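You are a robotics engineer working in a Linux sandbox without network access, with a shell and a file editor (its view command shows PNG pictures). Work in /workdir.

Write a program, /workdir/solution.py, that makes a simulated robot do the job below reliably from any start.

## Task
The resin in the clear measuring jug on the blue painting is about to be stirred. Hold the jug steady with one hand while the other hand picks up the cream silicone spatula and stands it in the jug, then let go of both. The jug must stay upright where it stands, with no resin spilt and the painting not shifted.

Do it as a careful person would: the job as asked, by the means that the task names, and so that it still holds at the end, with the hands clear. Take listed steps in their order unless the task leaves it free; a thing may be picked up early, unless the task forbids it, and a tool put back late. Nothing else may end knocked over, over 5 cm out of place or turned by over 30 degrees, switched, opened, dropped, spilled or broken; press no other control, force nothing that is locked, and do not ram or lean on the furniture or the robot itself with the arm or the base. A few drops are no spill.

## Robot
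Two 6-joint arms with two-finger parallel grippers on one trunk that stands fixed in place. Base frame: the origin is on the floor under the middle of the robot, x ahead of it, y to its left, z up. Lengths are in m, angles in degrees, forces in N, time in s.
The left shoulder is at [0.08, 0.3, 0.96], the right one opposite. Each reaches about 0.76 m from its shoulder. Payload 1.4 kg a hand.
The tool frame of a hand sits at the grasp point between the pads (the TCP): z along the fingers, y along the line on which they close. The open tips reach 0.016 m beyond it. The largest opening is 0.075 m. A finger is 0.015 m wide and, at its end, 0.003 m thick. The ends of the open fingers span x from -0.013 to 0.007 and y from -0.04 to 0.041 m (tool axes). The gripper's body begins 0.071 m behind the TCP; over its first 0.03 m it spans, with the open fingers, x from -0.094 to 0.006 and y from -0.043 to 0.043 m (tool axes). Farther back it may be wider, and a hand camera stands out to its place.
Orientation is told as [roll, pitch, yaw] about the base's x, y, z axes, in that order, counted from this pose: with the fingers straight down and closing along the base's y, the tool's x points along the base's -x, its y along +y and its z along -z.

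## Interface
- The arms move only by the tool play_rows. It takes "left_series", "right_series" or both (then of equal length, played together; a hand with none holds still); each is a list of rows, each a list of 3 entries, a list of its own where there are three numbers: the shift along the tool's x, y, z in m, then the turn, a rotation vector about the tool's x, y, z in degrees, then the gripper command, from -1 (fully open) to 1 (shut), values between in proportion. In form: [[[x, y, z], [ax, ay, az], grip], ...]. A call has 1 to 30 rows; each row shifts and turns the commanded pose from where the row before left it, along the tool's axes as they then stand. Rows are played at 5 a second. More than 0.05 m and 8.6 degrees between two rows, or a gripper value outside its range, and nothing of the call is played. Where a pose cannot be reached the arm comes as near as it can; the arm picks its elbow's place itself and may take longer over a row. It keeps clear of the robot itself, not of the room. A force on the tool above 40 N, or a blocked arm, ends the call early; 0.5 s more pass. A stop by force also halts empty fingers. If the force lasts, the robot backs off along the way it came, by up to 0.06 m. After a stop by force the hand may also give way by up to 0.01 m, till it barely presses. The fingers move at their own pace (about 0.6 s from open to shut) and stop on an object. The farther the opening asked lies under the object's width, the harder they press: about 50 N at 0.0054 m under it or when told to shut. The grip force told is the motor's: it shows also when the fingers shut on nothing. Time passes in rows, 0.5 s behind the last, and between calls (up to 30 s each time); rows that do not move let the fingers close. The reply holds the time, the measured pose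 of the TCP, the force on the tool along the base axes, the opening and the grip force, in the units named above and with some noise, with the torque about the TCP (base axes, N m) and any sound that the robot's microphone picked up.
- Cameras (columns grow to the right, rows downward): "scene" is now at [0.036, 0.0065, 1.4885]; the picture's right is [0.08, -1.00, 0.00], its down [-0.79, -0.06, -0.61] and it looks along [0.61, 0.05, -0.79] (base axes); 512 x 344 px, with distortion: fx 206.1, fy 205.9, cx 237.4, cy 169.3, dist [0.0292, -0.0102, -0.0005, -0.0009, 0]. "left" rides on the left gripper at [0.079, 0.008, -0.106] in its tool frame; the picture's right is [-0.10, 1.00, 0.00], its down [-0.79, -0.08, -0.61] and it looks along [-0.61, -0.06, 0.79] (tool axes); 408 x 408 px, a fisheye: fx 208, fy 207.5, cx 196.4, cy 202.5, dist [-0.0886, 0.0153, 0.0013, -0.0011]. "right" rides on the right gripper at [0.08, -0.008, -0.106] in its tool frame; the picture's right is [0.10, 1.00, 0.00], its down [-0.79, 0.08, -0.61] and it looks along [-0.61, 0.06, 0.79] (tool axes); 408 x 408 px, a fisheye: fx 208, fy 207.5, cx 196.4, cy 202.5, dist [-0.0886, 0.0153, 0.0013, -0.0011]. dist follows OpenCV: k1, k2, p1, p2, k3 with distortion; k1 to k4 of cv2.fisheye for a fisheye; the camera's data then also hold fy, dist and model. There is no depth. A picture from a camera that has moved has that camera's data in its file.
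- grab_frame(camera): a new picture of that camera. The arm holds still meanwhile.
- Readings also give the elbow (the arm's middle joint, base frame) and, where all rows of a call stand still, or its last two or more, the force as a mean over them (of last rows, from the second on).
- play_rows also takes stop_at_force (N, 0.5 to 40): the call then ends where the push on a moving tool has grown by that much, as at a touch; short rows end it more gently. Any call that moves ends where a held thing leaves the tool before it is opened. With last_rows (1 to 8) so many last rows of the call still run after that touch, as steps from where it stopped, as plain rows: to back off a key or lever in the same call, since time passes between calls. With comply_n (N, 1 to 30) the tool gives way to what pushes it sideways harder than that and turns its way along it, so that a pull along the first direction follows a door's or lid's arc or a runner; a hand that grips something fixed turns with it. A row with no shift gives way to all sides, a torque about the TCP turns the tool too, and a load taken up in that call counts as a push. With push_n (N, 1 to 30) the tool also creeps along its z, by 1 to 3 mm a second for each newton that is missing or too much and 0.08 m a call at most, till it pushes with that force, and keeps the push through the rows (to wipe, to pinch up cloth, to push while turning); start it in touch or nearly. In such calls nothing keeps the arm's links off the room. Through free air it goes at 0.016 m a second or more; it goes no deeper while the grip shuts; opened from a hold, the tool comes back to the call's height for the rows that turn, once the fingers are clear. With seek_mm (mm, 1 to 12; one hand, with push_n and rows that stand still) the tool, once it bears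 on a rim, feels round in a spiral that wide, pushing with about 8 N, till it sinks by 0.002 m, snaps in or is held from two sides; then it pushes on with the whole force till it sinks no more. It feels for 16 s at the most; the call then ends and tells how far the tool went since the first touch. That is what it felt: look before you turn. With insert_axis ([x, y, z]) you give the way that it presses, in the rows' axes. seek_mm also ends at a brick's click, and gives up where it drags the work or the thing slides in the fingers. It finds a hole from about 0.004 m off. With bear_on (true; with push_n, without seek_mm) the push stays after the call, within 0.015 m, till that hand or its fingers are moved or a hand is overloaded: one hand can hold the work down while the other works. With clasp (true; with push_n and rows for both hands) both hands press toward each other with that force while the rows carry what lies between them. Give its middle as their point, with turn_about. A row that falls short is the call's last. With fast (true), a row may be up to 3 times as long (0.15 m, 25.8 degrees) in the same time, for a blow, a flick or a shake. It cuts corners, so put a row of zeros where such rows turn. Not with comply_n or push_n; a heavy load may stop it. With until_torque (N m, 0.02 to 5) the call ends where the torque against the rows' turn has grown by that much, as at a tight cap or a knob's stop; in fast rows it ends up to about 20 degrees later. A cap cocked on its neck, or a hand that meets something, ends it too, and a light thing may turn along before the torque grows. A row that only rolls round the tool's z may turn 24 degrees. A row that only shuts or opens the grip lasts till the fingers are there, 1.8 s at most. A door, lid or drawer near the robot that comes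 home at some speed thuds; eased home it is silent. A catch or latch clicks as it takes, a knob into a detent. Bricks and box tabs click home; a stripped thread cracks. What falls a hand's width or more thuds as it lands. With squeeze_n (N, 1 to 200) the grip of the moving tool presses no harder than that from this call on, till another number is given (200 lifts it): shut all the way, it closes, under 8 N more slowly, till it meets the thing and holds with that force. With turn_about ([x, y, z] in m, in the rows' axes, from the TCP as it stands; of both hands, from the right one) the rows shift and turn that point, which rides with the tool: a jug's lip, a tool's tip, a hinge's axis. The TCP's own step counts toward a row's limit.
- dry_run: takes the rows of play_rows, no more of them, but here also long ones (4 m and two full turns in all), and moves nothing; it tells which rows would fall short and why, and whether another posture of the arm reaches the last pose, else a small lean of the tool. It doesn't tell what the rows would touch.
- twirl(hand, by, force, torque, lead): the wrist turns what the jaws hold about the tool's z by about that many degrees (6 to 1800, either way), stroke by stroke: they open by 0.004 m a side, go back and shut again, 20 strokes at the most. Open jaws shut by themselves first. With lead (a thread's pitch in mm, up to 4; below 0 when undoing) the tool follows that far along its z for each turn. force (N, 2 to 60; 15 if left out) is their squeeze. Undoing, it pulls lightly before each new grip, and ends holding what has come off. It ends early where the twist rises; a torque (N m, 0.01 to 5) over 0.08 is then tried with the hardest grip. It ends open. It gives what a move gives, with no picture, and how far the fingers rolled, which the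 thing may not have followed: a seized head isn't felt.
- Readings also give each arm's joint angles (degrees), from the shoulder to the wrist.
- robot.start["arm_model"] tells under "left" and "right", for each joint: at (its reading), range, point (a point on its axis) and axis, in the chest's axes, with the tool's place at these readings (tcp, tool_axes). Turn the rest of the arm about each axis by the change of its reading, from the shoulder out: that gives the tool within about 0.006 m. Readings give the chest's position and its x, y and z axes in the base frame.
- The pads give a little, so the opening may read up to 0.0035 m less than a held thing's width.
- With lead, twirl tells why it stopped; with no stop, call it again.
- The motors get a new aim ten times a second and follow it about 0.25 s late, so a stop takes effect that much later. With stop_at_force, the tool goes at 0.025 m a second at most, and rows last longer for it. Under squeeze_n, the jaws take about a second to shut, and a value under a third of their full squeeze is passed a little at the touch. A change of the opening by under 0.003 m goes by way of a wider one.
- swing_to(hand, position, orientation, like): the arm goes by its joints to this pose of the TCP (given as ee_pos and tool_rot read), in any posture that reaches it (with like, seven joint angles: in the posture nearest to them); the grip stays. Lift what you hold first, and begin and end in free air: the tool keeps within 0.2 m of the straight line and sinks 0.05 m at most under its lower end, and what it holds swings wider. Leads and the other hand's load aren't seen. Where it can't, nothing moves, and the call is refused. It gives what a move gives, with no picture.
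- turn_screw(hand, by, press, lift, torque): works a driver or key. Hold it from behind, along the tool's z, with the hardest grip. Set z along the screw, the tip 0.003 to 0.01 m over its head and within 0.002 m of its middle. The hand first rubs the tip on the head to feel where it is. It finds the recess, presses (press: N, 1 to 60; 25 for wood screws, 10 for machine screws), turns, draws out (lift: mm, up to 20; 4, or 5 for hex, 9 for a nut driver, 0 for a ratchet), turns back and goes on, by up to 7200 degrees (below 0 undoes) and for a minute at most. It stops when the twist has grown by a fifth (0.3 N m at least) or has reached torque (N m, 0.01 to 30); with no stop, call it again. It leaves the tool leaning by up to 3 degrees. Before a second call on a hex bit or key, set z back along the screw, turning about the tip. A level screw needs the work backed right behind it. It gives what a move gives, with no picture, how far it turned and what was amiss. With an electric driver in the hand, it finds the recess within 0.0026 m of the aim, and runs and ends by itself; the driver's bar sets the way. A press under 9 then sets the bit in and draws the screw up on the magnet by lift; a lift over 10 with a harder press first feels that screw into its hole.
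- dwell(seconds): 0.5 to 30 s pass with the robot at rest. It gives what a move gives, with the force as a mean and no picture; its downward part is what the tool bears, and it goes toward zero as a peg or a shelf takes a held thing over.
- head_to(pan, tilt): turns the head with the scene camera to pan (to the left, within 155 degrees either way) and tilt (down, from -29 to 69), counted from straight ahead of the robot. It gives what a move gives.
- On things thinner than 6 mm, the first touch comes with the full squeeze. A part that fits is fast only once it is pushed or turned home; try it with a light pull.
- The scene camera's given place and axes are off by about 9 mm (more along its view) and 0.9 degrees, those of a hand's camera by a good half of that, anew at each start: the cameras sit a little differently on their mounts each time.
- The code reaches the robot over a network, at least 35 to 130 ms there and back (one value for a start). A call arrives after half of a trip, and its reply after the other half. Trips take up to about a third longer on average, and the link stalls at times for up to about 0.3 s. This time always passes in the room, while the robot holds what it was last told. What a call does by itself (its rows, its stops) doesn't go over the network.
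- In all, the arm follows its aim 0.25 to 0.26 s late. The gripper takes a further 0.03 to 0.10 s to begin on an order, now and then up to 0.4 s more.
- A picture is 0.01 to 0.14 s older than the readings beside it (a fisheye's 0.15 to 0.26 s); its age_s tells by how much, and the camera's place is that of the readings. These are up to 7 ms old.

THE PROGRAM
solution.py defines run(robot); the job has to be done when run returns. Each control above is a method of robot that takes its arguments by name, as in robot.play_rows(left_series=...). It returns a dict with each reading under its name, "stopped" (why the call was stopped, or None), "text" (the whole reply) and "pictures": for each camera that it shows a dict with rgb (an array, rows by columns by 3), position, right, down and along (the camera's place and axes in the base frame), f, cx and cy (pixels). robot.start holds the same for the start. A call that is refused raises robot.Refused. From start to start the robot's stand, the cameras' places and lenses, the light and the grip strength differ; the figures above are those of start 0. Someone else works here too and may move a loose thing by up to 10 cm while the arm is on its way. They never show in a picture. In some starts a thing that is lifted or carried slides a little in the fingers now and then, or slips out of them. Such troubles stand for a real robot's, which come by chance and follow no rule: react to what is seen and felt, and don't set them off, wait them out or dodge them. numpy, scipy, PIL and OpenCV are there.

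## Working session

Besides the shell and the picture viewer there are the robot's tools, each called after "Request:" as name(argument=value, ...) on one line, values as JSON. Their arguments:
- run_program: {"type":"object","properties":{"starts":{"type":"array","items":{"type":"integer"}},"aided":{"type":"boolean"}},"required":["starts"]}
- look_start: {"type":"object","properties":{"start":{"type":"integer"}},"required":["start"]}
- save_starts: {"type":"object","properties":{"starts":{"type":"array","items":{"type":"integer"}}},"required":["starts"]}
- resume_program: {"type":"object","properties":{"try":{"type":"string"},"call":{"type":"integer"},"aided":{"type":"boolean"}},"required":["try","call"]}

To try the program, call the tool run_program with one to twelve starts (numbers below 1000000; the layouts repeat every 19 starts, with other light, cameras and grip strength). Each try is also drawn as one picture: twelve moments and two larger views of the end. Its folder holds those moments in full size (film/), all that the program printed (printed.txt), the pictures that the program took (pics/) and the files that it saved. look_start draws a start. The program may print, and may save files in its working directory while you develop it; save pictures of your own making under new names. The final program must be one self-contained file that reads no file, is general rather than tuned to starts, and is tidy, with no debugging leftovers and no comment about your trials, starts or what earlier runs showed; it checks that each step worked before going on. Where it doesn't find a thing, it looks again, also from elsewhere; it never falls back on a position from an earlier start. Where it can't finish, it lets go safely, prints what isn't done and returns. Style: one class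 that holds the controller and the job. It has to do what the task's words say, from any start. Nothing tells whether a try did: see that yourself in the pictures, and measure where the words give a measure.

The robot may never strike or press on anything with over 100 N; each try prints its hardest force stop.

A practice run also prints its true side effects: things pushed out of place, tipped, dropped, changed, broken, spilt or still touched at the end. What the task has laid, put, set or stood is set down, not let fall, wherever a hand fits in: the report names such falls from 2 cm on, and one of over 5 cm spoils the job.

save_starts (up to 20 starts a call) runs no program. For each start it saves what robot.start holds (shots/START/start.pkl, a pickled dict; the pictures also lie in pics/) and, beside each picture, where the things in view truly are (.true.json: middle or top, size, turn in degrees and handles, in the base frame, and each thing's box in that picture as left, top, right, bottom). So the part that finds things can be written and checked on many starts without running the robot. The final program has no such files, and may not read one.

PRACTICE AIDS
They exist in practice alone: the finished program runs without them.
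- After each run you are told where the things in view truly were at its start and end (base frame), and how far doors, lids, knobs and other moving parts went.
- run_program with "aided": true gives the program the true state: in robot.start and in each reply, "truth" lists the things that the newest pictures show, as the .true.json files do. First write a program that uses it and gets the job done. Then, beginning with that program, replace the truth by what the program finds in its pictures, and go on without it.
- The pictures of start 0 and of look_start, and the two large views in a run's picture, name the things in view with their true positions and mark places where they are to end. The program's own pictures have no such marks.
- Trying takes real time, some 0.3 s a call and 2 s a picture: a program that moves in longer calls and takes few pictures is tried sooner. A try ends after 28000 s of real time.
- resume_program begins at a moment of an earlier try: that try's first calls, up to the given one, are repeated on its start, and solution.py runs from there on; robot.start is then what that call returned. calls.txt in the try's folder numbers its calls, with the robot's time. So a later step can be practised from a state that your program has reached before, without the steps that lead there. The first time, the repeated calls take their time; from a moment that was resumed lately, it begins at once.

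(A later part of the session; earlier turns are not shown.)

```bash
cd /workdir; wc -l dev/job.py; sed -n 1,400p dev/job.py
```

```text
933 dev/job.py
"""Hold the measuring jug by its rim and stand the spatula in it.

Things are found by fitting their outlines to the pictures. The painting is the common landmark: the
head camera fixes its place, and each hand camera is registered against it, which tells how far that
hand really is from where its motors read. Lengths are in m and angles in degrees.
"""
from itertools import product
from types import SimpleNamespace

import cv2
import numpy as np
from scipy import ndimage
from scipy.spatial.transform import Rotation

UP = np.array([0.0, 0.0, 1.0])
SIDES = {"left": 1, "right": -1}

# The robot. Points of the hand are in tool axes; FINGER is a finger's silhouette from its own camera.
JOINTS = [0, 1, 3, 4, 5, 6]
SHOULDER, SHOULDER_OFFSET = np.array([0.06, 0.3, 0.0]), 0.02
UPPER_ARM, FOREARM, WRIST_LINK, ELBOW_OFFSET = 0.264, 0.2522, 0.074, 13.75
WRIST_TO_TCP = np.array([0.044, 0.0, 0.1665])
FULL_OPENING = 0.075
FINGER = np.array([[-43.1, 1.7, -28], [-19.8, 0.3, 0], [-6.1, -0.4, 12], [5.1, 0.2, 15.5],
                   [5.3, 2.6, 15.5], [6.5, 4.2, 0], [7.1, 7.9, -18], [6.8, 16.3, -36]]) / 1000
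HAND_BALLS = np.array([[0.075, 0, -0.118, 0.022], [-0.02, 0.035, -0.065, 0.03], [-0.02, -0.035, -0.065, 0.03],
                       [-0.06, 0, -0.095, 0.045], [-0.044, 0, -0.15, 0.04]])

# The things. Colours are relative to the painting's mean colour, which stands for the light.
PAINTING_SIZE = (0.305, 0.61, 0.018)
JUG_HEIGHT, JUG_FOOT, JUG_WALL, JUG_RIM, JUG_FLOOR = 0.140, 0.045, 0.062, 0.0645, 0.004
JUG_FLARE = (JUG_WALL - JUG_FOOT) / JUG_HEIGHT
JUG_HANDLE = np.linspace([0.099, 0.125], [0.115, 0.035], 12)
JUG_GREY = np.array([1.04, 0.985, 0.81])
SPATULA_LENGTH, SPATULA_THICKNESS = 0.244, 0.008
SPATULA_SHAPE = np.array([[0, 4], [3, 8], [10, 10.5], [40, 11.8], [100, 10.5], [135, 11], [155, 16],
                          [170, 21.5], [200, 23.5], [236, 23.5], [242, 20], [244, 15]]) / 1000
WOOD, CREAM = np.array([1.78, 1.52, 0.93]), np.array([1.87, 1.8, 1.43])

# The pinch on the jug: how far the grasp point lies past the wall's tangent point and under the rim.
PINCH_LEAD, PINCH_DEPTH = 0.0045, 0.004
# The grip on the spatula: its distance from the handle's end, and the jaws' opening before it.
GRIP_INSET, GRIP_OPENING = 0.02, 0.05


def heading(azimuth, dip=0.0):
    """Unit vectors with this azimuth, pointing this far below the horizontal."""
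    azimuth, dip = np.broadcast_arrays(np.radians(azimuth), np.radians(dip))
    return np.stack([np.cos(azimuth) * np.cos(dip), np.sin(azimuth) * np.cos(dip), -np.sin(dip)], -1)


def bearing(vector):
    return np.degrees(np.arctan2(vector[..., 1], vector[..., 0]))


def wrap(angle):
    return (angle + 180) % 360 - 180


def turn(rotation_vector):
    return Rotation.from_rotvec(rotation_vector, degrees=True).as_matrix()


def turn_vector(matrix):
    return Rotation.from_matrix(matrix).as_rotvec(degrees=True)


def aim(azimuth, dip):
    """Tool axes with the fingers pointing this way, the jaws level and the camera underneath."""
    return np.column_stack([heading(azimuth, dip + 90), heading(azimuth + 90), heading(azimuth, dip)])


class SpatulaInJug:
    """The controller and the job. A step that fails raises RuntimeError and is tried again."""

    def __init__(self, robot):
        self.robot = robot
        self.state = robot.start
        self.opening = {hand: FULL_OPENING for hand in SIDES}
        self.way_out = {hand: [] for hand in SIDES}
        self.mount = {camera: np.zeros(3) for camera in SIDES}
        self.error = {camera: np.zeros(6) for camera in ("scene", *SIDES)}
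        self.holder, self.picker = "right", "left"
        self.painting = self.painting_yaw = self.jug = self.handle_yaw = None
        self.butt = self.spatula_yaw = self.in_hand = self.last_seen = None
        self.way_back = []
        self.backdrop = {}

    # ---------------------------------------------------------------- arms

    def pose(self, hand):
        """The tool's position and axes as the motors read them."""
        angles = Rotation.from_euler("xyz", self.state[hand + "_tool_rot"], degrees=True)
        return np.array(self.state[hand + "_ee_pos"]), angles.as_matrix() @ np.diag([-1.0, 1.0, -1.0])

    def shoulder(self, hand):
        return self.state["chest position"] + SHOULDER * [1, SIDES[hand], 1]

    def solve(self, hand, position, axes):
        """Joint angles for a pose, and their least distance from a limit (below 0: out of reach)."""
        wrist = position - axes @ WRIST_TO_TCP - self.shoulder(hand)
        azimuth, fingers = bearing(wrist), axes[:, 2]
        across = heading(azimuth + 90)
        dip = np.arctan2(-fingers[2], fingers @ heading(azimuth))
        out = np.hypot(*wrist[:2]) - SHOULDER_OFFSET - WRIST_LINK * np.cos(dip)
        high = wrist[2] + WRIST_LINK * np.sin(dip)
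        cosine = (out ** 2 + high ** 2 - UPPER_ARM ** 2 - FOREARM ** 2) / (2 * UPPER_ARM * FOREARM)
        bend = np.arccos(np.clip(cosine, -1, 1))
        lift = np.arctan2(out, high) - np.arctan2(FOREARM * np.sin(bend), UPPER_ARM + FOREARM * np.cos(bend))
        under = heading(azimuth, np.degrees(dip) + 90)
        roll = np.arctan2(axes[:, 0] @ np.cross(fingers, under), axes[:, 0] @ under)
        side = SIDES[hand]
        angles = np.degrees([0, lift, bend, dip - lift - bend, side * np.arcsin(fingers @ across), -side * roll])
        angles += [-side * azimuth, 0, ELBOW_OFFSET, 90 - ELBOW_OFFSET, 90, 0]
        low, top = np.array(self.robot.start["arm_model"][hand]["range"])[JOINTS].T
        return angles, min((angles - low).min(), (top - angles).min(), 300 * (0.99 - cosine))

    def margin(self, hand, position, axes):
        """How well a place in the room is within this hand's reach."""
        return self.solve(hand, position - self.error[hand][:3], axes)[1]

    def forward(self, hand, angles):
        model = self.robot.start["arm_model"][hand]
        spin, shift = np.eye(3), np.array(self.state["chest position"])
        for joint, angle in zip(JOINTS, angles):
            point, axis = np.array(model["point"][joint]), np.array(model["axis"][joint])
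            step = turn(axis * (angle - model["at"][joint]))
            shift, spin = shift + spin @ (point - step @ point), spin @ step
        return shift + spin @ model["tcp"], spin @ np.transpose(model["tool_axes"])

    def play(self, hand, poses, **options):
        """Lead the tool through these poses; a touch asked for by the options ends the move early."""
        position, axes = self.pose(hand)
        grip = 1 - 2 * self.opening[hand] / FULL_OPENING
        rows = []
        for next_position, next_axes in poses + poses[-1:]:
            rows.append([(axes.T @ (next_position - position)).tolist(), turn_vector(axes.T @ next_axes).tolist(), grip])
            position, axes = next_position, next_axes
        for first in range(0, len(rows), 30):
            self.state = self.robot.play_rows(**{hand + "_series": rows[first:first + 30]}, **options)
            stopped = self.state["stopped"]
            if hand == self.picker and self.way_back and (self.width(hand) < 0.0025 or "left the tool" in str(stopped)):
                position, axes = self.true_pose(hand)
                self.way_back, self.way_out[hand] = [], [(position + 0.06 * UP, axes)]
                raise RuntimeError("the spatula slipped out of the fingers")
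            if stopped and "stop_at_force" not in options:
                raise RuntimeError(f"the {hand} arm was stopped: {stopped}")
            if stopped:
                break

    def go(self, hand, position, axes, step=0.02, tries=1, **options):
        """Move straight to a place in the room; further tries take up what the soft joints fall short."""
        target = position - self.error[hand][:3]
        for _ in range(tries):
            start, start_axes = self.pose(hand)
            spin = turn_vector(axes @ start_axes.T)
            count = int(max(np.linalg.norm(target - start) / step, np.linalg.norm(spin) / 5)) + 1
            shares = np.arange(1, count + 1) / count
            self.play(hand, [(start + s * (target - start), turn(s * spin) @ start_axes) for s in shares], **options)
            if np.linalg.norm(self.pose(hand)[0] - target) < 0.002:
                break

    def swing(self, hand, position, axes):
        """Move by the joints to a place in the room, through free air."""
        goal, margin = self.solve(hand, position - self.error[hand][:3], axes)
        if margin < -4:
            raise RuntimeError(f"a pose is out of the {hand} arm's reach")
        start = np.array(self.state[hand + "_joint angles"])[JOINTS]
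        path = [self.forward(hand, angles) for angles in np.linspace(start, goal, 21)]
        pace = max(max(np.linalg.norm(b[0] - a[0]) / 0.025, np.linalg.norm(turn_vector(a[1].T @ b[1])) / 6)
                   for a, b in zip(path, path[1:]))
        self.play(hand, [self.forward(hand, angles) for angles in np.linspace(start, goal, int(20 * pace) + 2)[1:]])

    def jaws(self, hand, opening, **options):
        self.opening[hand] = opening
        self.play(hand, [self.pose(hand)] * 3, **options)

    def width(self, hand):
        return self.state[hand + "_grip_width"]

    def true_pose(self, hand):
        """The tool's place in the room, with its axes as read."""
        position, axes = self.pose(hand)
        return position + self.error[hand][:3], axes

    def rest(self, hand):
        """Swing to where the hand is clear of everything and out of the head camera's view."""
        self.swing(hand, self.shoulder(hand) + [0.27, 0, 0.14] + self.error[hand][:3], aim(0, 45))

    def withdraw(self, hand):
        """Open the jaws, leave by the way noted for it and rest."""
        if self.opening[hand] == 0:
            self.jaws(hand, 0.02)
            self.jaws(hand, GRIP_OPENING)
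        while self.way_out[hand]:
            self.go(hand, *self.way_out[hand].pop(), step=0.015, tries=2)
        self.rest(hand)

    # ---------------------------------------------------------------- cameras

    @staticmethod
    def view_of(picture):
        left, _, right = np.linalg.svd(np.column_stack([picture["right"], picture["down"], picture["along"]]))
        rgb, fisheye = np.asarray(picture["rgb"], np.float32), picture["model"] == "fisheye"
        rows, columns = np.indices(rgb.shape[:2])
        lit = np.hypot(columns - picture["cx"], rows - picture["cy"]) < (0.93 * picture["f"] if fisheye else np.inf)
        lens = np.array([[picture["f"], 0, picture["cx"]], [0, picture["fy"], picture["cy"]], [0, 0, 1.0]])
        return SimpleNamespace(rgb=rgb, valid=lit.astype(np.float32), eye=np.array(picture["position"], float),
                               axes=left @ right, lens=lens, dist=np.array(picture["dist"], float), fisheye=fisheye)

    def look(self, camera):
        """A new picture, with the camera's place as the readings give it."""
        view = self.view_of(self.robot.grab_frame(camera=camera)["pictures"][camera])
        view.camera, view.pivot = camera, view.eye
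        if camera in SIDES:
            view.eye, view.pivot = view.eye + view.axes @ self.mount[camera], self.pose(camera)[0]
        return view

    def placed(self, view, error=None):
        """The view with its error (a shift and a turn about its pivot) taken out."""
        error = self.error[view.camera] if error is None else error
        spin = turn(error[3:6])
        eye = view.pivot + error[:3] + spin @ (view.eye - view.pivot)
        return SimpleNamespace(**{**vars(view), "eye": eye, "axes": spin @ view.axes})

    @staticmethod
    def project(view, points):
        x, y, z = np.moveaxis((points - view.eye) @ view.axes, -1, 0)
        k = view.dist
        if view.fisheye:
            radius = np.hypot(x, y) + 1e-12
            angle = np.arctan2(radius, z)
            square = np.minimum(angle ** 2, 1.9)
            gain = angle * (1 + square * np.polyval(k[::-1], square)) / radius
            u, v = x * gain, y * gain
        else:
            x, y = x / np.maximum(z, 1e-3), y / np.maximum(z, 1e-3)
            square = np.minimum(x * x + y * y, 3.0)
            gain = 1 + square * (k[0] + square * (k[1] + square * k[4]))
            u = x * gain + 2 * k[2] * x * y + k[3] * (square + 2 * x * x)
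            v = y * gain + 2 * k[3] * x * y + k[2] * (square + 2 * y * y)
        return np.stack([u, v], -1) * np.diag(view.lens)[:2] + view.lens[:2, 2]

    @staticmethod
    def sample(image, pixels):
        return ndimage.map_coordinates(image, [pixels[..., 1], pixels[..., 0]], order=1)

    def colours(self, view, points):
        pixels = self.project(view, points)
        pixels = pixels[self.sample(view.valid, pixels) > 0.99]
        if not len(pixels):
            raise RuntimeError(f"the work is out of the {view.camera} camera's view")
        return np.stack([self.sample(channel, pixels) for channel in np.moveaxis(view.rgb, -1, 0)], -1)

    # Cues: pictures that are higher inside a thing than around it, by about 1 or more.

    @staticmethod
    def blueness(view):
        return np.clip(np.log((view.rgb[..., 2] + 10) / (view.rgb[..., 0] + 10)), -0.75, 0.35) / 0.6

    @staticmethod
    def darkness(view):
        return -np.sqrt(np.minimum(view.rgb[..., 0], 160)) / 2.5

    @staticmethod
    def paleness(view):
        return np.sqrt(np.maximum(view.rgb @ [1, 0.5, -0.75], 0) + 20) / 2.5

    @staticmethod
    def colour_gap(view, colour, brightness_weight):
        ratio = (cv2.GaussianBlur(view.rgb, (0, 0), 0.6) + 10) / (np.minimum(colour, 255) + 10)
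        red, green, blue = np.moveaxis(np.log(ratio), -1, 0)
        return np.sqrt((blue - red) ** 2 + (2 * green - red - blue) ** 2 + (brightness_weight * green) ** 2)

    @staticmethod
    def novelty(view, backdrop):
        now, before = (np.log(cv2.GaussianBlur(each.rgb, (0, 0), 0.7) + 15) for each in (view, backdrop))
        change = now - before - np.median((now - before)[view.valid > 0], axis=0)
        gap = np.sqrt(change.mean(-1) ** 2 + 12 * change.var(-1))
        return 1.2 * np.log(np.minimum(gap, 0.6) + 0.08)

    # ---------------------------------------------------------------- outlines
    # An outline holds points of a silhouette, and for each one a point further along and one inside.

    @staticmethod
    def finger_outline(opening):
        line = np.concatenate([a + (b - a) * (np.arange(n)[:, None] + 0.5) / n
                               for a, b, n in zip(FINGER, FINGER[1:], (12, 6, 3, 3, 8, 8, 8))])
        finger = np.array([line, line + 0.1 * np.gradient(line, axis=0), 0.99 * line + [0, 3e-5, -1e-4]])
        finger += [0, opening / 2, 0]
        return np.concatenate([finger, finger * [1, -1, 1]], 1)

    @staticmethod
    def painting_outline(top, yaw, eye):
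        parts = []
        for side in range(4):
            outward, along = heading(yaw + 90 * side), heading(yaw + 90 * side + 90)
            half, span = PAINTING_SIZE[side % 2] / 2, PAINTING_SIZE[1 - side % 2] / 2
            drop = PAINTING_SIZE[2] * ((eye - top) @ outward > half) * UP
            line = top + half * outward - drop + np.linspace(-0.96, 0.96, int(200 * span))[:, None] * span * along
            parts.append((line, line + 0.001 * along, line - 0.005 * outward + 0.3 * drop))
        return np.concatenate(parts, 1)

    @staticmethod
    def jug_outline(foot, eye):
        """The two walls (24 points each), the foot and the rim, for one or many places of the jug."""
        foot = foot[..., None, :]
        facing, height = bearing(eye - foot), (eye - foot)[..., 2]
        distance = np.linalg.norm((eye - foot)[..., :2], axis=-1)
        half = np.degrees(np.arccos(np.clip((JUG_FOOT + JUG_FLARE * height) / distance, 0, 0.95)))
        rise = np.linspace(0.004, JUG_HEIGHT - 0.008, 24)[:, None]
        parts = []
        for outward in (heading(facing - half), heading(facing + half)):
            line = foot + (JUG_FOOT + JUG_FLARE * rise) * outward + rise * UP
            parts.append((line, line + 0.001 * (UP + JUG_FLARE * outward), line - 0.005 * outward))
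        arc = facing + half * np.linspace(-0.8, 0.8, 16)
        line = foot + JUG_FOOT * heading(arc)
        parts.append((line, line + 0.001 * heading(arc + 90), line + 0.005 * UP))
        above = height > JUG_HEIGHT
        arc = facing + 180 * above + np.where(above, 180 - half, half) * np.linspace(-0.85, 0.85, 24)
        line = foot + JUG_RIM * heading(arc) + JUG_HEIGHT * UP
        parts.append((line, line + 0.001 * heading(arc + 90), line - 0.005 * UP))
        return np.concatenate(parts, -2)

    @staticmethod
    def spatula_outline(butt, axes, eye, hidden=0.004):
        """The spatula's axes run along it, across it and through it; the first part may be hidden."""
        along = np.linspace(hidden, SPATULA_LENGTH - 0.006, 48)
        radii = np.c_[np.interp(along, *SPATULA_SHAPE.T),
                      np.interp(along, [0.19, SPATULA_LENGTH], [SPATULA_THICKNESS / 2, SPATULA_THICKNESS / 4])]
        spine = butt + along[:, None] * axes[:, 0]
        grazing = ((eye - spine) @ axes)[:, [2, 1]] * [-1, 1] * radii
        out = (grazing / np.linalg.norm(grazing, axis=1, keepdims=True) * radii) @ axes[:, 1:].T
        parts = [(line, line + 0.1 * np.gradient(line, axis=0), spine) for line in (spine - out, spine + out)]
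        line = butt + SPATULA_LENGTH * axes[:, 0] + np.linspace(-0.015, 0.015, 9)[:, None] * axes[:, 1]
        parts.append((line, line + 0.001 * axes[:, 1], line - 0.003 * axes[:, 0]))
        return np.concatenate(parts, 1)

    # ---------------------------------------------------------------- fitting

    def normals(self, view, outline):
        """An outline's pixels and its outward directions in the picture."""
        pixels, ahead, inside = self.project(view, outline)
        normal = (ahead - pixels)[..., ::-1] * [1, -1]
        normal *= np.where(((pixels - inside) * normal).sum(-1, keepdims=True) < 0, -1, 1)
        return pixels, normal / (np.linalg.norm(normal, axis=-1, keepdims=True) + 1e-12)

    def contrast(self, view, cue, outline):
        """The mean step of the cue across each of many outlines."""
        pixels, normal = self.normals(view, outline)
        step = self.sample(cue, pixels - 1.4 * normal) - self.sample(cue, pixels + 1.4 * normal)
        return (np.tanh(step) * self.sample(view.valid, pixels)).mean(-1)

    def edges(self, model, values, spread, reach, blur):
        """Edge strengths across the outlines, in half pixels, and how each value moves the outlines."""
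        steps = np.arange(-reach - 3 * blur, reach + 3 * blur + 0.1, 0.5)
        trim = slice(int(6 * blur), len(steps) - int(6 * blur))
        strengths, pixels, normals, seen = [], [], [], []
        for view, cue, outline in model(values):
            at, normal = self.normals(view, outline)
            grid = at[:, None] + steps[:, None] * normal[:, None]
            strength = -5 * blur * ndimage.gaussian_filter1d(self.sample(cue, grid), 2 * blur, order=1)
            valid = ndimage.minimum_filter1d(self.sample(view.valid, grid), int(8 * blur) + 1) > 0.99
            strengths.append((strength * valid)[:, trim])
            pixels.append(at)
            normals.append(normal)
            seen.append(valid[:, len(steps) // 2])
        pixels, normals = np.concatenate(pixels), np.concatenate(normals)
        nudged = [np.concatenate([self.project(view, outline[0]) for view, _, outline in model(values + nudge)])
                  for nudge in 1e-3 * np.diag(spread)]
        return np.concatenate(strengths), 1e3 * ((nudged - pixels) * normals).sum(-1).T, seen

    def fit(self, model, guess, spread, search=True):
        """Find the values, about spread from guess, that lay the model's outlines on edges of their cues.

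        The model turns values into a list of (view, cue, outline). Returns the values and, for each
        outline, the share of its visible points that lie on an edge.
        """
        guess, spread = np.array(guess, float), np.array(spread, float)
        state, unit, random = np.zeros(len(guess)), np.eye(len(guess)), np.random.default_rng(0)
        for reach, blur, scatter in ((40, 2, 1.2), (12, 1, 0.3)) if search else ():
            strength, slope, _ = self.edges(model, guess + state * spread, spread, reach, blur)
            strength = np.pad(np.tanh(strength), ((0, 0), (1, 1)))
            mean, covariance = 0 * state, scatter ** 2 * unit
            for width in reach / 4 * 0.7 ** np.arange(14):
                smooth = ndimage.gaussian_filter1d(strength, max(width, 0.1))
                smooth /= max(np.percentile(smooth.max(1), 90), 0.1)
                draws = random.multivariate_normal(mean, covariance, 1500)
                columns = np.rint(2 * (draws @ slope.T + reach) + 1).clip(0, smooth.shape[1] - 1).astype(int)
                score = smooth[np.arange(len(smooth)), columns].sum(1) - 0.5 * ((state + draws) ** 2).sum(1)
                best = draws[np.argsort(score)[-120:]]
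                mean, covariance = best.mean(0), 1.1 * np.cov(best.T) + 1e-8 * unit
            state = state + mean
        for reach in (4, 3, 2, 2):
            strength, slope, seen = self.edges(model, guess + state * spread, spread, reach, 1)
            steps = np.arange(-reach, reach + 0.1, 0.5)
            peak = np.argmax(strength * np.exp(-0.5 * (steps / reach) ** 2), 1).clip(1, len(steps) - 2)
            before, top, after = (strength[np.arange(len(peak)), peak + shift] for shift in (-1, 0, 1))
            offset = steps[peak] + np.clip(0.25 * (before - after) / np.minimum(before - 2 * top + after, -1e-6), -1, 1)
            change = 0 * state
```

```bash
cd /workdir; sed -n 400,680p dev/job.py
```

```text
            change = 0 * state
            for _ in range(5):
                miss = offset - slope @ change
                weighted = slope.T * np.tanh(np.maximum(top, 0)) ** 2 / (1 + (miss / (0.3 * reach)) ** 2)
                change = np.linalg.solve(weighted @ slope + unit, weighted @ offset - state)
            state = state + change
        hits = np.split((top > 0.3) & (np.abs(miss) < 1.5), np.cumsum([len(part) for part in seen])[:-1])
        return guess + state * spread, [hit.sum() / max(part.sum(), 20) for hit, part in zip(hits, seen)]

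    # ---------------------------------------------------------------- finding things

    def calibrate(self, hand, view):
        """Find how the hand's camera sits on its mount, from the fingers. Returns whether they were seen."""
        position, axes = self.pose(hand)
        cue, outline = self.darkness(view), position + self.finger_outline(self.width(hand)) @ axes.T
        shift, (support,) = self.fit(lambda x: [(view, cue, outline - view.axes @ x)], np.zeros(3), [0.004, 0.004, 0.01])
        if support > 0.7:
            self.mount[hand] = shift
        return support > 0.7

    def find_painting(self, view):
        """Fix the painting's place and the head camera's slant. Returns whether it was seen."""
        cue = self.blueness(view)
        blue = ndimage.binary_opening(cue > 0.15, np.ones((3, 3)))
        patches, count = ndimage.label(ndimage.uniform_filter(blue.astype(float), 21) > 0.15)
        if not count:
            return False
        pixels = np.argwhere(blue & (patches == 1 + np.argmax(np.bincount(patches.ravel())[1:])))[:, ::-1]
        if len(pixels) < 500:
            return False
        flat = cv2.undistortPoints(pixels.astype(float).reshape(-1, 1, 2), view.lens, view.dist).reshape(-1, 2)
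        rays = np.c_[flat, np.ones(len(flat))] @ view.axes.T
        middle, size, angle = cv2.minAreaRect((rays[:, :2] / np.maximum(-rays[:, 2:], 0.1)).astype(np.float32))
        top = view.eye + PAINTING_SIZE[1] / max(size) * np.r_[middle, -1]
        yaw = (angle + 90 * (size[0] > size[1]) + 90) % 180 - 90

        def model(x):
            return [(self.placed(view, np.r_[0, 0, 0, x[4:], 0]), cue, self.painting_outline(x[:3], x[3], view.eye))]

        x, (support,) = self.fit(model, np.r_[top, yaw, 0, 0], [0.03, 0.03, 0.03, 3, 0.6, 0.6])
        if support > 0.7:
            self.painting, self.painting_yaw, self.error["scene"] = x[:3], x[3], np.r_[0, 0, 0, x[4:], 0]
        return support > 0.7

    def register(self, view, shift, angle, thing=None, guess=(), spread=()):
        """Correct a view's error, about shift and angle from the last, by the painting and maybe a thing.

        thing turns a placed view and its own values into (cue, outline). Returns those values and the
        support of the last outline; the correction is kept if that is seen well enough.
        """
        cue, outline = self.blueness(view), self.painting_outline(self.painting, self.painting_yaw, self.placed(view).eye)

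        def model(x):
            placed = self.placed(view, x)
            return [(placed, cue, outline)] + ([(placed, *thing(placed, x[6:]))] if thing else [])

        x, support = self.fit(model, np.r_[self.error[view.camera], guess], [shift] * 3 + [angle] * 3 + list(spread))
        if support[-1] > 0.4:
            self.error[view.camera] = x[:6]
        return x[6:], support[-1]

    def viewpoints(self):
        """Placed views of the painting: as the head stands, from the resting hands, then with the head turned."""
        yield self.placed(self.look("scene"))
        for hand in SIDES:
            if not self.way_out[hand]:
                view = self.look(hand)
                if self.register(view, 0.012, 3)[1] > 0.45:
                    yield self.placed(view)
        for pan in (15, -15, 0):
            self.state = self.robot.head_to(pan=bearing(self.painting) + pan, tilt=42)
            view = self.look("scene")
            if self.register(view, 0.005, 0.5)[1] > 0.45:
                yield self.placed(view)

    def spots(self, step):
        """A grid of points on the painting."""
        grid = np.meshgrid(*(np.arange(-size / 2, size / 2, step) for size in PAINTING_SIZE[:2]), [0.0])
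        return self.painting + np.stack(grid, -1).reshape(-1, 3) @ turn(self.painting_yaw * UP).T

    def light(self, view):
        return self.colours(view, self.spots(0.005)).mean(0)

    def search_jug(self, view):
        """The likeliest foot and handle azimuth of the jug, a grey body of its shape, and a score (1: sure)."""
        gap = self.colour_gap(view, JUG_GREY * self.light(view), 0.3)
        cue, spots = -np.hypot(gap, 0.05) / 0.12, self.spots(0.004)
        outlines = self.jug_outline(spots, view.eye)
        resin = np.linspace(outlines[0, :, 2:16:2], outlines[0, :, 26:40:2], 9, axis=1)[:, 1:-1]
        filled = self.sample(np.exp(-0.5 * (gap / 0.2) ** 2) * view.valid, self.project(view, resin)).mean((1, 2))
        score = self.contrast(view, cue, outlines) + filled
        foot, yaws = spots[np.argmax(score)], np.arange(-180, 180, 3.0)
        bars = foot + JUG_HANDLE[:, :1] * heading(yaws)[:, None] + JUG_HANDLE[:, 1:] * UP
        beside = 0.011 * heading(bearing(foot - view.eye) + 90)
        middle, one, other = (self.sample(cue, self.project(view, bars + shift)) for shift in (0, beside, -beside))
        return foot, yaws[np.argmax(np.tanh(middle - np.maximum(one, other)).mean(1))], score.max() / 1.25

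    def search_spatula(self, view):
        """The likeliest handle end and azimuth of the spatula lying on the painting, and a score (1: sure)."""
        light = self.light(view)
        cue = -2 * np.log(0.25 + np.min([self.colour_gap(view, light * tint, 1) for tint in np.linspace(WOOD, CREAM, 4)], 0))
        spots, yaws = self.spots(0.004) + SPATULA_THICKNESS / 2 * UP, np.arange(-180, 180, 3.0)
        match = self.sample(cue, self.project(view, spots))
        spots = spots[match >= np.percentile(match, 85)]
        spines = spots[:, None, None] + np.linspace(-0.08, 0.11, 8)[:, None] * heading(yaws)[:, None]
        match = self.sample(cue, self.project(view, spines)).mean(-1)
        spot, yaw = np.unravel_index(np.argsort(-match, axis=None)[:4000], match.shape)
        butts, yaws = spots[spot] - SPATULA_LENGTH / 2 * heading(yaws[yaw]), yaws[yaw]
        flat = self.spatula_outline(np.zeros(3), np.eye(3), UP)
        score = self.contrast(view, cue, butts[:, None] + np.einsum("kab,onb->okna", turn(yaws[:, None] * UP), flat))
        butt, yaw = butts[np.argmax(score)], yaws[np.argmax(score)]
        x, _ = self.fit(lambda x: [(view, cue, self.spatula_outline(np.r_[x[:2], butt[2]], turn(x[2] * UP), view.eye))],
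                        [*butt[:2], yaw], [0.005, 0.005, 3], search=False)
        return np.r_[x[:2], butt[2]], x[2], score.max() / 0.76

    def find(self, search, name):
        """A thing's place and azimuth from the first view that is sure of it, or else from the best one."""
        finds = []
        for view in self.viewpoints():
            finds.append(search(view))
            if finds[-1][2] >= 1:
                break
        place, yaw, score = max(finds, key=lambda found: found[2])
        if score < 0.9:
            raise RuntimeError(f"the {name} is not to be seen on the painting")
        return place, yaw

    def check_unmoved(self, search, place, name):
        now, _, score = search(self.placed(self.look("scene")))
        if score >= 1 and np.linalg.norm(now - place) > 0.014:
            raise RuntimeError(f"the {name} has been moved")

    def sight_jug(self, first=False):
        """Correct the holding hand and the jug's place from that hand's camera. Returns whether it was seen."""
        view, play = self.look(self.holder), 0.005 if first else 0.001
        if first:
            self.register(view, 0.012, 3)
        placed = self.placed(view)
        wall, _, inside = self.jug_outline(self.jug, placed.eye)[:, :48]
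        grey = np.median(self.colours(placed, 0.2 * wall + 0.8 * inside), axis=0)
        cue = -2 * np.log(0.3 + self.colour_gap(view, grey, 2))
        place, support = self.register(view, 0.005, 1.5, lambda at, x: (cue, self.jug_outline(np.r_[x, self.jug[2]], at.eye)),
                                       self.jug[:2], [play, play])
        if support > 0.4:
            self.jug = np.r_[place, self.jug[2]]
        return support > 0.4

    def sight_spatula(self, first=False):
        """Correct the picking hand and the lying spatula's place from that hand's camera."""
        view, height, play = self.look(self.picker), self.butt[2], 0.005 if first else 0.001
        if first:
            self.register(view, 0.012, 3)
        cue = self.paleness(view)
        x, support = self.register(view, 0.008, 2.5,
                                   lambda at, x: (cue, self.spatula_outline(np.r_[x[:2], height], turn(x[2] * UP), at.eye)),
                                   [*self.butt[:2], self.spatula_yaw], [play, play, 300 * play])
        if support < 0.6:
            raise RuntimeError("the spatula is not where it was")
        self.butt, self.spatula_yaw = np.r_[x[:2], height], x[2]

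    def track_spatula(self, guesses):
        """Fit the spatula over or in the jug near one of the guesses. Returns whether it was seen.

        The head and the holding hand stand still, so what is new in their pictures shows it.
        """
        sights = [(view, self.novelty(self.look(camera), view)) for camera, view in self.backdrop.items()]
        best = 0.5
        for butt, axes in guesses:
            def pose(x):
                return butt + axes @ x[:3], axes @ turn(x[3:])

            x, support = self.fit(lambda x: [(view, cue, self.spatula_outline(*pose(x), view.eye, 0.04)) for view, cue in sights],
                                  np.zeros(6), [0.018, 0.012, 0.012, 3, 3, 6])
            if np.mean(support) > best:
                self.last_seen, best = pose(x), np.mean(support)
            if best > 0.68:
                break
        return best > 0.5

    def held_pose(self):
        """The handle's end and the spatula's axes in the room, as they follow from the hand."""
        (position, axes), (butt, spatula_axes) = self.true_pose(self.picker), self.in_hand
        return position + axes @ butt, axes @ spatula_axes

    def measure_held(self):
        """See how the spatula sits in the fingers, where it may slide or swivel. Returns whether it was seen."""
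        butt, axes = self.held_pose()
        grip = butt + GRIP_INSET * axes[:, 0]
        swivels = [axes @ turn(angle * UP) for angle in (0, 15, -15, 30, -30, 45, -45)]
        if not self.track_spatula([(grip - GRIP_INSET * each[:, 0], each) for each in swivels]):
            return False
        position, hand_axes = self.true_pose(self.picker)
        self.in_hand = hand_axes.T @ (self.last_seen[0] - position), hand_axes.T @ self.last_seen[1]
        return True

    def tip_offset(self, butt, axes):
        """The blade tip's distance from the jug's axis and its height over the jug's floor."""
        offset = butt + SPATULA_LENGTH * axes[:, 0] - self.jug
        return np.hypot(*offset[:2]), offset[2] - JUG_FLOOR

    def stands(self):
        """Whether the spatula is seen to stand blade down on the jug's floor."""
        leans = [aim(azimuth, -25) @ turn([twist, 0, 0]) for azimuth, twist in product(range(0, 360, 30), (0, 90))]
        guesses = [(self.jug + JUG_FLOOR * UP - (SPATULA_LENGTH - 0.005) * axes[:, 0], axes) for axes in leans]
        if not self.backdrop or not self.track_spatula([self.last_seen] * bool(self.last_seen) + guesses):
            return False
        out, height = self.tip_offset(*self.last_seen)
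        return out < JUG_FOOT and height < 0.03 and self.last_seen[1][2, 0] < -0.7

    # ---------------------------------------------------------------- planning

    def room(self, balls):
        """The least gap from these balls (centre and radius) to the painting, the jug and its handle."""
        centres, radii = balls[:, :3], balls[:, 3]
        local = (centres - self.painting) @ turn(self.painting_yaw * UP)
        beyond = np.c_[np.abs(local[:, :2]) - np.array(PAINTING_SIZE[:2]) / 2, local[:, 2]]
        return min((np.linalg.norm(np.maximum(beyond, 0), axis=1) - radii).min(), self.room_at_jug(balls))

    def room_at_jug(self, balls):
        gaps = []
        for axis, radius in ((self.jug, JUG_RIM), (self.jug + 0.095 * heading(self.handle_yaw), 0.025)):
            offset = balls[:, :3] - axis
            beyond = np.c_[np.hypot(offset[:, 0], offset[:, 1]) - radius, offset[:, 2] - JUG_HEIGHT]
            gaps.append(np.linalg.norm(np.maximum(beyond, 0), axis=1) - balls[:, 3])
        return np.min(gaps)

    @staticmethod
    def hand_balls(position, axes):
        return np.c_[position + HAND_BALLS[:, :3] @ axes.T, HAND_BALLS[:, 3]]

    def is_free(self, position, axes):
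        """Whether the picking hand can reach this pose and is clear of the jug and the painting there."""
        return (self.margin(self.picker, position, axes) > 5 and self.room(self.hand_balls(position, axes)) > 0.008
                and self.room_at_jug(np.r_[position, 0.04][None]) > 0.008)

    def pinch_pose(self, azimuth, dip, back=0.0, up=0.0):
        """The holding hand astride the jug's wall at this azimuth, or so far back from there and above."""
        side = SIDES[self.holder]
        course = azimuth - 90 * side
        position = self.jug + JUG_WALL * heading(azimuth) + (PINCH_LEAD - back) * heading(course)
        position += (JUG_HEIGHT - PINCH_DEPTH + up) * UP
        axes = turn(-side * np.degrees(JUG_FLARE) * heading(course)) @ aim(course, dip)
        return position, turn(-self.error[self.holder][3:]) @ axes

    def plan_pinch(self):
        """A place on the rim away from the other hand, the spout and the handle, and within reach."""
        def merit(pinch):
            azimuth, dip = pinch
            pose = self.pinch_pose(azimuth, dip)
            reach = min(self.margin(self.holder, *pose), self.margin(self.holder, *self.pinch_pose(azimuth, dip, 0.07, 0.055)))
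            from_handle = abs(wrap(azimuth - self.handle_yaw))
            return (min(reach - 12, 0) + 0.3 * min(from_handle - 40, 140 - from_handle, 0) - 0.1 * abs(dip - 22)
                    - 0.05 * abs(abs(azimuth) - 55) + 1000 * min(self.room_at_jug(self.hand_balls(*pose)[:1]) - 0.015, 0))

        return max(product(SIDES[self.holder] * np.arange(30, 121, 5), (16, 22)), key=merit)

    def grip_poses(self, butt, yaw, slant, roll):
        """The way to a grip on the overhanging handle from its side: high, beside it, and gripping.

        The fingers lie above and below the handle, at slant to it; roll 90 would hold the hand level.
        """
        along, aside = heading(yaw), heading(yaw + 90 * SIDES[self.picker])
        toward = -np.sin(np.radians(roll)) * aside - np.cos(np.radians(roll)) * UP
        sine, cosine = np.sin(np.radians(slant)), np.cos(np.radians(slant))
        camera_side, fingers = sine * along - cosine * toward, cosine * along + sine * toward
        axes = np.column_stack([camera_side, np.cross(fingers, camera_side), fingers])
        grip = butt + GRIP_INSET * along + 0.002 * fingers
        return [(grip + 0.045 * aside + 0.06 * UP, axes), (grip + 0.045 * aside + 0.004 * UP, axes), (grip, axes)]

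    def plan_grip(self, butt, yaw, least_merit=0.0):
        """Slant and roll for the side grip, or None where there is no room or reach for it."""
        best, best_merit = None, least_merit
        for slant, roll in product((55, 50, 45), (77, 82, 70)):
            poses = self.grip_poses(butt, yaw, slant, roll)
            position, axes = poses[-1]
            fingertip = np.r_[position + axes @ [0.005, 0, 0.016] - 0.01 * UP, 0.0]
            if self.room(fingertip[None]) < 0.002 or min(self.room(self.hand_balls(*pose)) for pose in poses) < 0.006:
                continue
            merit = min(8, *(self.margin(self.picker, *pose) for pose in poses)) - 0.15 * (55 - slant) - 0.1 * abs(roll - 77)
            if merit > best_merit:
                best, best_merit = (slant, roll), merit
```

```bash
cd /workdir; sed -n 680,935p dev/job.py
```

```text
                best, best_merit = (slant, roll), merit
        return best

    def top_pose(self, butt, yaw, inset, flip, dip, up):
        """The picking hand astride the lying spatula's handle, with its fingertips this far over the painting."""
        axes = aim(yaw + flip, dip)
        position = butt + inset * heading(yaw) - 0.01 * axes[:, 2]
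        position[2] = self.painting[2] + up - (FINGER @ axes[2]).min()
        return position, turn(-self.error[self.picker][3:]) @ axes

    def plan_shift(self):
        """A grip from above, and a place to lay the spatula with its handle out over the painting's near edge."""
        half = SPATULA_LENGTH / 2
        start = self.butt + half * heading(self.spatula_yaw)
        grips = [grip for grip in product((0.11, 0.07, 0.035), (0, 180), (60, 70, 80, 90, 52, 45))
                 if all(self.is_free(*self.top_pose(self.butt, self.spatula_yaw, *grip, up)) for up in (0, 0.07))]
        line = self.painting + (0.072 - PAINTING_SIZE[0] / 2) * heading(self.painting_yaw) + SPATULA_THICKNESS / 2 * UP
        places = [(line + across * heading(self.painting_yaw + 90), yaw)
                  for across, yaw in product(np.arange(-0.24, 0.25, 0.04), range(-30, 31, 10))]
        places = [(middle, yaw) for middle, yaw in places if self.plan_grip(middle - half * heading(yaw), yaw, 5)]
        places.sort(key=lambda place: np.linalg.norm(place[0] - start) + abs(place[1]) / 100)
        for (middle, yaw), grip in product(places, grips):
            for share in np.linspace(1, 0, 8)[:-1]:
                now = self.spatula_yaw + share * wrap(yaw - self.spatula_yaw)
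                butt = start + share * (middle - start) - half * heading(now)
                spine = butt + np.linspace(0, SPATULA_LENGTH, 9)[:, None] * heading(now)
                if (np.linalg.norm(spine - self.jug, axis=1).min() < JUG_FOOT + 0.03
                        or not self.is_free(*self.top_pose(butt, now, *grip, 0.02))):
                    break
            else:
                return grip, middle - half * heading(yaw), yaw
        raise RuntimeError("the spatula lies out of the free hand's reach")

    def carry_pose(self, out, height, lean, aside=0.0):
        """The picking hand with the blade's tip out from the jug's axis and at this height over its foot."""
        butt, axes = self.in_hand
        tip = self.jug + aside * heading(self.painting_yaw + 90 * SIDES[self.picker]) + height * UP
        course = bearing(tip - self.shoulder(self.picker))
        for extra in range(0, 17 if height > JUG_HEIGHT else 7, 2):
            plain = aim(course, 30 - lean - extra)
            spin, _ = Rotation.align_vectors([heading(course, 90 - lean - extra)], [plain @ axes[:, 0]])
            hand_axes = spin.as_matrix() @ plain
            pose = tip - out * heading(course) - hand_axes @ (butt + SPATULA_LENGTH * axes[:, 0]), hand_axes
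            if self.margin(self.picker, *pose) > 12:
                break
        return pose

    # ---------------------------------------------------------------- the job

    def get_ready(self):
        """Raise both hands out of the way, calibrate their cameras, find the things and share out the work."""
        for hand in SIDES:
            seen = self.calibrate(hand, self.view_of(self.robot.start["pictures"][hand]))
            position, axes = self.pose(hand)
            self.go(hand, position + [-0.02, 0, 0.12], axes, step=0.03)
            self.rest(hand)
            if not seen and not self.calibrate(hand, self.look(hand)):
                print(f"The {hand} camera does not show the fingers clearly; its given place is used.")
        for pan, tilt in product((0, 30, -30), (42, 58, 26)):
            self.state = self.robot.head_to(pan=pan, tilt=tilt)
            if self.find_painting(self.look("scene")):
                break
        else:
            raise RuntimeError("the painting is not to be seen")
        if self.find(self.search_spatula, "spatula")[0][1] < self.find(self.search_jug, "jug")[0][1]:
            self.holder, self.picker = "left", "right"

    def hold_jug(self):
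        """Pinch the jug's rim, coming nearer in steps and looking again at each."""
        hand = self.holder
        self.find_painting(self.look("scene"))
        self.jug, self.handle_yaw = self.find(self.search_jug, "jug")
        first_place, course = self.jug, bearing(self.jug - self.shoulder(hand))
        self.jaws(hand, 0.04)
        self.swing(hand, self.jug - 0.18 * heading(course) + 0.21 * UP, aim(course, 40))
        self.check_unmoved(self.search_jug, first_place, "jug")
        if not self.sight_jug(first=True):
            raise RuntimeError("the jug is not where it was")
        pinch = self.plan_pinch()
        self.swing(hand, *self.pinch_pose(*pinch, 0.07, 0.055))
        for back, up in ((0.03, 0.025), (0.0, 0.0), (0.0, 0.0)):
            self.check_unmoved(self.search_jug, first_place, "jug")
            self.sight_jug()
            self.way_out[hand] = [self.pinch_pose(*pinch, 0.06, 0.06), self.pinch_pose(*pinch, 0.03, 0.035)]
            self.go(hand, *self.pinch_pose(*pinch, back, up), step=0.01, tries=2)
        self.jaws(hand, 0, squeeze_n=10)
        self.sight_jug()
        miss = np.linalg.norm(self.true_pose(hand)[0] - self.pinch_pose(*pinch)[0])
        if miss > 0.015 or not self.has_jug():
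            raise RuntimeError("the fingers did not take the jug's rim")

    def has_jug(self):
        return self.opening[self.holder] == 0 and 0.001 < self.width(self.holder) < 0.025

    def free_holder(self):
        self.withdraw(self.holder)

    def survey_spatula(self):
        """Find the lying spatula and look at it from above with the picking hand. Returns where the head saw it."""
        hand = self.picker
        self.butt, self.spatula_yaw = self.find(self.search_spatula, "spatula")
        first_place, middle = self.butt, self.butt + SPATULA_LENGTH / 2 * heading(self.spatula_yaw)
        course = bearing(middle - self.shoulder(hand))
        poses = [(middle - back * heading(course) + up * UP, aim(course, 55))
                 for back, up in ((0.1, 0.12), (0.14, 0.14), (0.18, 0.16), (0.22, 0.19), (0.26, 0.21))]
        self.jaws(hand, GRIP_OPENING)
        self.swing(hand, *next((pose for pose in poses if self.is_free(*pose)), poses[-1]))
        self.sight_spatula(first=True)
        return first_place

    def shift_spatula(self):
        """Take the spatula from above and lay it down where its handle can be gripped from the side."""
        hand = self.picker
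        grip, butt, yaw = self.plan_shift()

        def above(up):
            return self.top_pose(self.butt, self.spatula_yaw, *grip, up)

        self.swing(hand, *above(0.07))
        self.way_out[hand] = [above(0.07)]
        for up in (0.045, 0.015):
            self.go(hand, *above(up), step=0.015, tries=2)
            self.sight_spatula()
        for up in (0.002, 0.0, -0.002):
            self.go(hand, *above(up), step=0.005, tries=2)
            self.jaws(hand, 0, squeeze_n=15)
            if self.width(hand) > 0.015:
                break
            self.jaws(hand, GRIP_OPENING)
        else:
            raise RuntimeError("the fingers did not take the spatula from above")
        self.way_back = [above(up + 0.001), above(0.025)]
        self.go(hand, *above(0.025), step=0.01, tries=2)
        self.go(hand, *self.top_pose(butt, yaw, *grip, 0.025), step=0.012, tries=2)
        self.way_back = [self.top_pose(butt, yaw, *grip, up + 0.002)]
        self.way_out[hand] = [self.top_pose(butt, yaw, *grip, 0.07)]
        self.free_picker()

    def pick_spatula(self):
        """Grip the overhanging handle from the side and lift the spatula."""
        hand = self.picker
        for shifts_left in reversed(range(3)):
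            first_place = self.survey_spatula()
            grip = self.plan_grip(self.butt, self.spatula_yaw)
            if grip:
                break
            if not shifts_left:
                raise RuntimeError("the handle cannot be reached from its side")
            self.shift_spatula()
        self.swing(hand, *self.grip_poses(self.butt, self.spatula_yaw, *grip)[0])
        for stage in (1, 2, 2):
            self.check_unmoved(self.search_spatula, first_place, "spatula")
            self.sight_spatula()
            poses = self.grip_poses(self.butt, self.spatula_yaw, *grip)
            self.way_out[hand] = poses[:stage]
            self.go(hand, *poses[stage], step=0.01, tries=2)
        self.backdrop = {camera: self.placed(self.look(camera)) for camera in ("scene", self.holder)}
        self.jaws(hand, 0, squeeze_n=30)
        if not 0.0025 < self.width(hand) < 0.014:
            raise RuntimeError("the fingers did not take the handle")
        position, axes = poses[2]
        along = axes.T @ heading(self.spatula_yaw)
        self.in_hand = -GRIP_INSET * along, np.column_stack([along, np.cross([0, 1, 0], along), [0, 1, 0]])
        self.way_back = [(position + 0.002 * UP, axes), (position + 0.04 * UP, axes)]
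        self.go(hand, *self.way_back[-1], step=0.015)
        self.carry(position + 0.19 * UP, axes)

    def carry(self, position, axes):
        """Swing the held spatula on through free air, and note the way for taking it back."""
        self.swing(self.picker, position, axes)
        self.way_back.append((position, axes))

    def lower_spatula(self):
        """Bring the held spatula over the jug and lower it, watching its blade, till it rests on the floor."""
        hand = self.picker
        self.carry(*self.carry_pose(0.02, 0.23, 50, aside=0.11))
        self.carry(*self.carry_pose(0.015, 0.21, 40))
        self.measure_held()
        for out, height, lean in ((0.005, 0.17, 33), (-0.003, 0.11, 28)):
            self.go(hand, *self.carry_pose(out, height, lean), step=0.012, tries=2)
            if not self.measure_held() or self.tip_offset(*self.held_pose())[0] > 0.04:
                raise RuntimeError("the blade is not seen in line with the jug's mouth")
        self.go(hand, *self.carry_pose(-0.01, 0.025, 22), step=0.012, tries=2)
        for _ in range(3):
            self.go(hand, *self.carry_pose(-0.012, JUG_FLOOR, 22), step=0.005, tries=3, stop_at_force=8)
            if self.measure_held() and self.tip_offset(*self.held_pose())[1] < 0.02:
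                return
        raise RuntimeError("the blade is not seen to reach the jug's floor")

    def free_picker(self):
        """Let go of a held spatula, in the jug if its blade is low in there or else where it lay, and withdraw."""
        hand = self.picker
        if self.way_back and self.backdrop:
            out, height = self.tip_offset(*self.held_pose())
            if out < JUG_FOOT and height < 0.04:
                position, axes = self.true_pose(hand)
                self.way_back, self.way_out[hand] = [], [(position - 0.1 * axes[:, 2] + 0.02 * UP, axes)]
        while len(self.way_back) > 1:
            self.swing(hand, *self.way_back.pop())
        if self.way_back:
            self.go(hand, *self.way_back.pop(), step=0.008, tries=2)
        self.withdraw(hand)

    def stand_spatula(self):
        if self.stands():
            return
        self.backdrop, self.last_seen = {}, None
        if not self.has_jug():
            self.free_holder()
            self.hold_jug()
        self.pick_spatula()
        self.lower_spatula()
        self.free_picker()
        if not self.stands():
            raise RuntimeError("the spatula is not seen to stand in the jug")

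    def confirm(self):
        """With both hands away, see from the head that the jug and the spatula have stayed."""
        del self.backdrop[self.holder]
        if not self.stands():
            raise RuntimeError("the spatula is no longer seen to stand in the jug")
        foot, _, score = self.search_jug(self.placed(self.look("scene")))
        if score >= 1 and np.linalg.norm(foot - self.jug) > 0.025:
            raise RuntimeError("the jug has not stayed in its place")

    def attempt(self, step, recover, times):
        for left in reversed(range(times)):
            try:
                return step()
            except RuntimeError as trouble:
                if not left:
                    raise
                print(f"Trying again: {trouble}.")
                recover()

    def run(self):
        try:
            self.get_ready()
            self.attempt(self.hold_jug, self.free_holder, 4)
            self.attempt(self.stand_spatula, self.free_picker, 6)
            self.free_holder()
            self.confirm()
            print("Done: the spatula stands in the jug and both hands are clear.")
        except (RuntimeError, self.robot.Refused) as trouble:
            print(f"Not done: {trouble}.")
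            for free in (self.free_picker, self.free_holder):
                try:
                    free()
                except (RuntimeError, self.robot.Refused) as hindrance:
                    print(f"A hand could not be drawn clear: {hindrance}.")


def run(robot):
    SpatulaInJug(robot).run()
```

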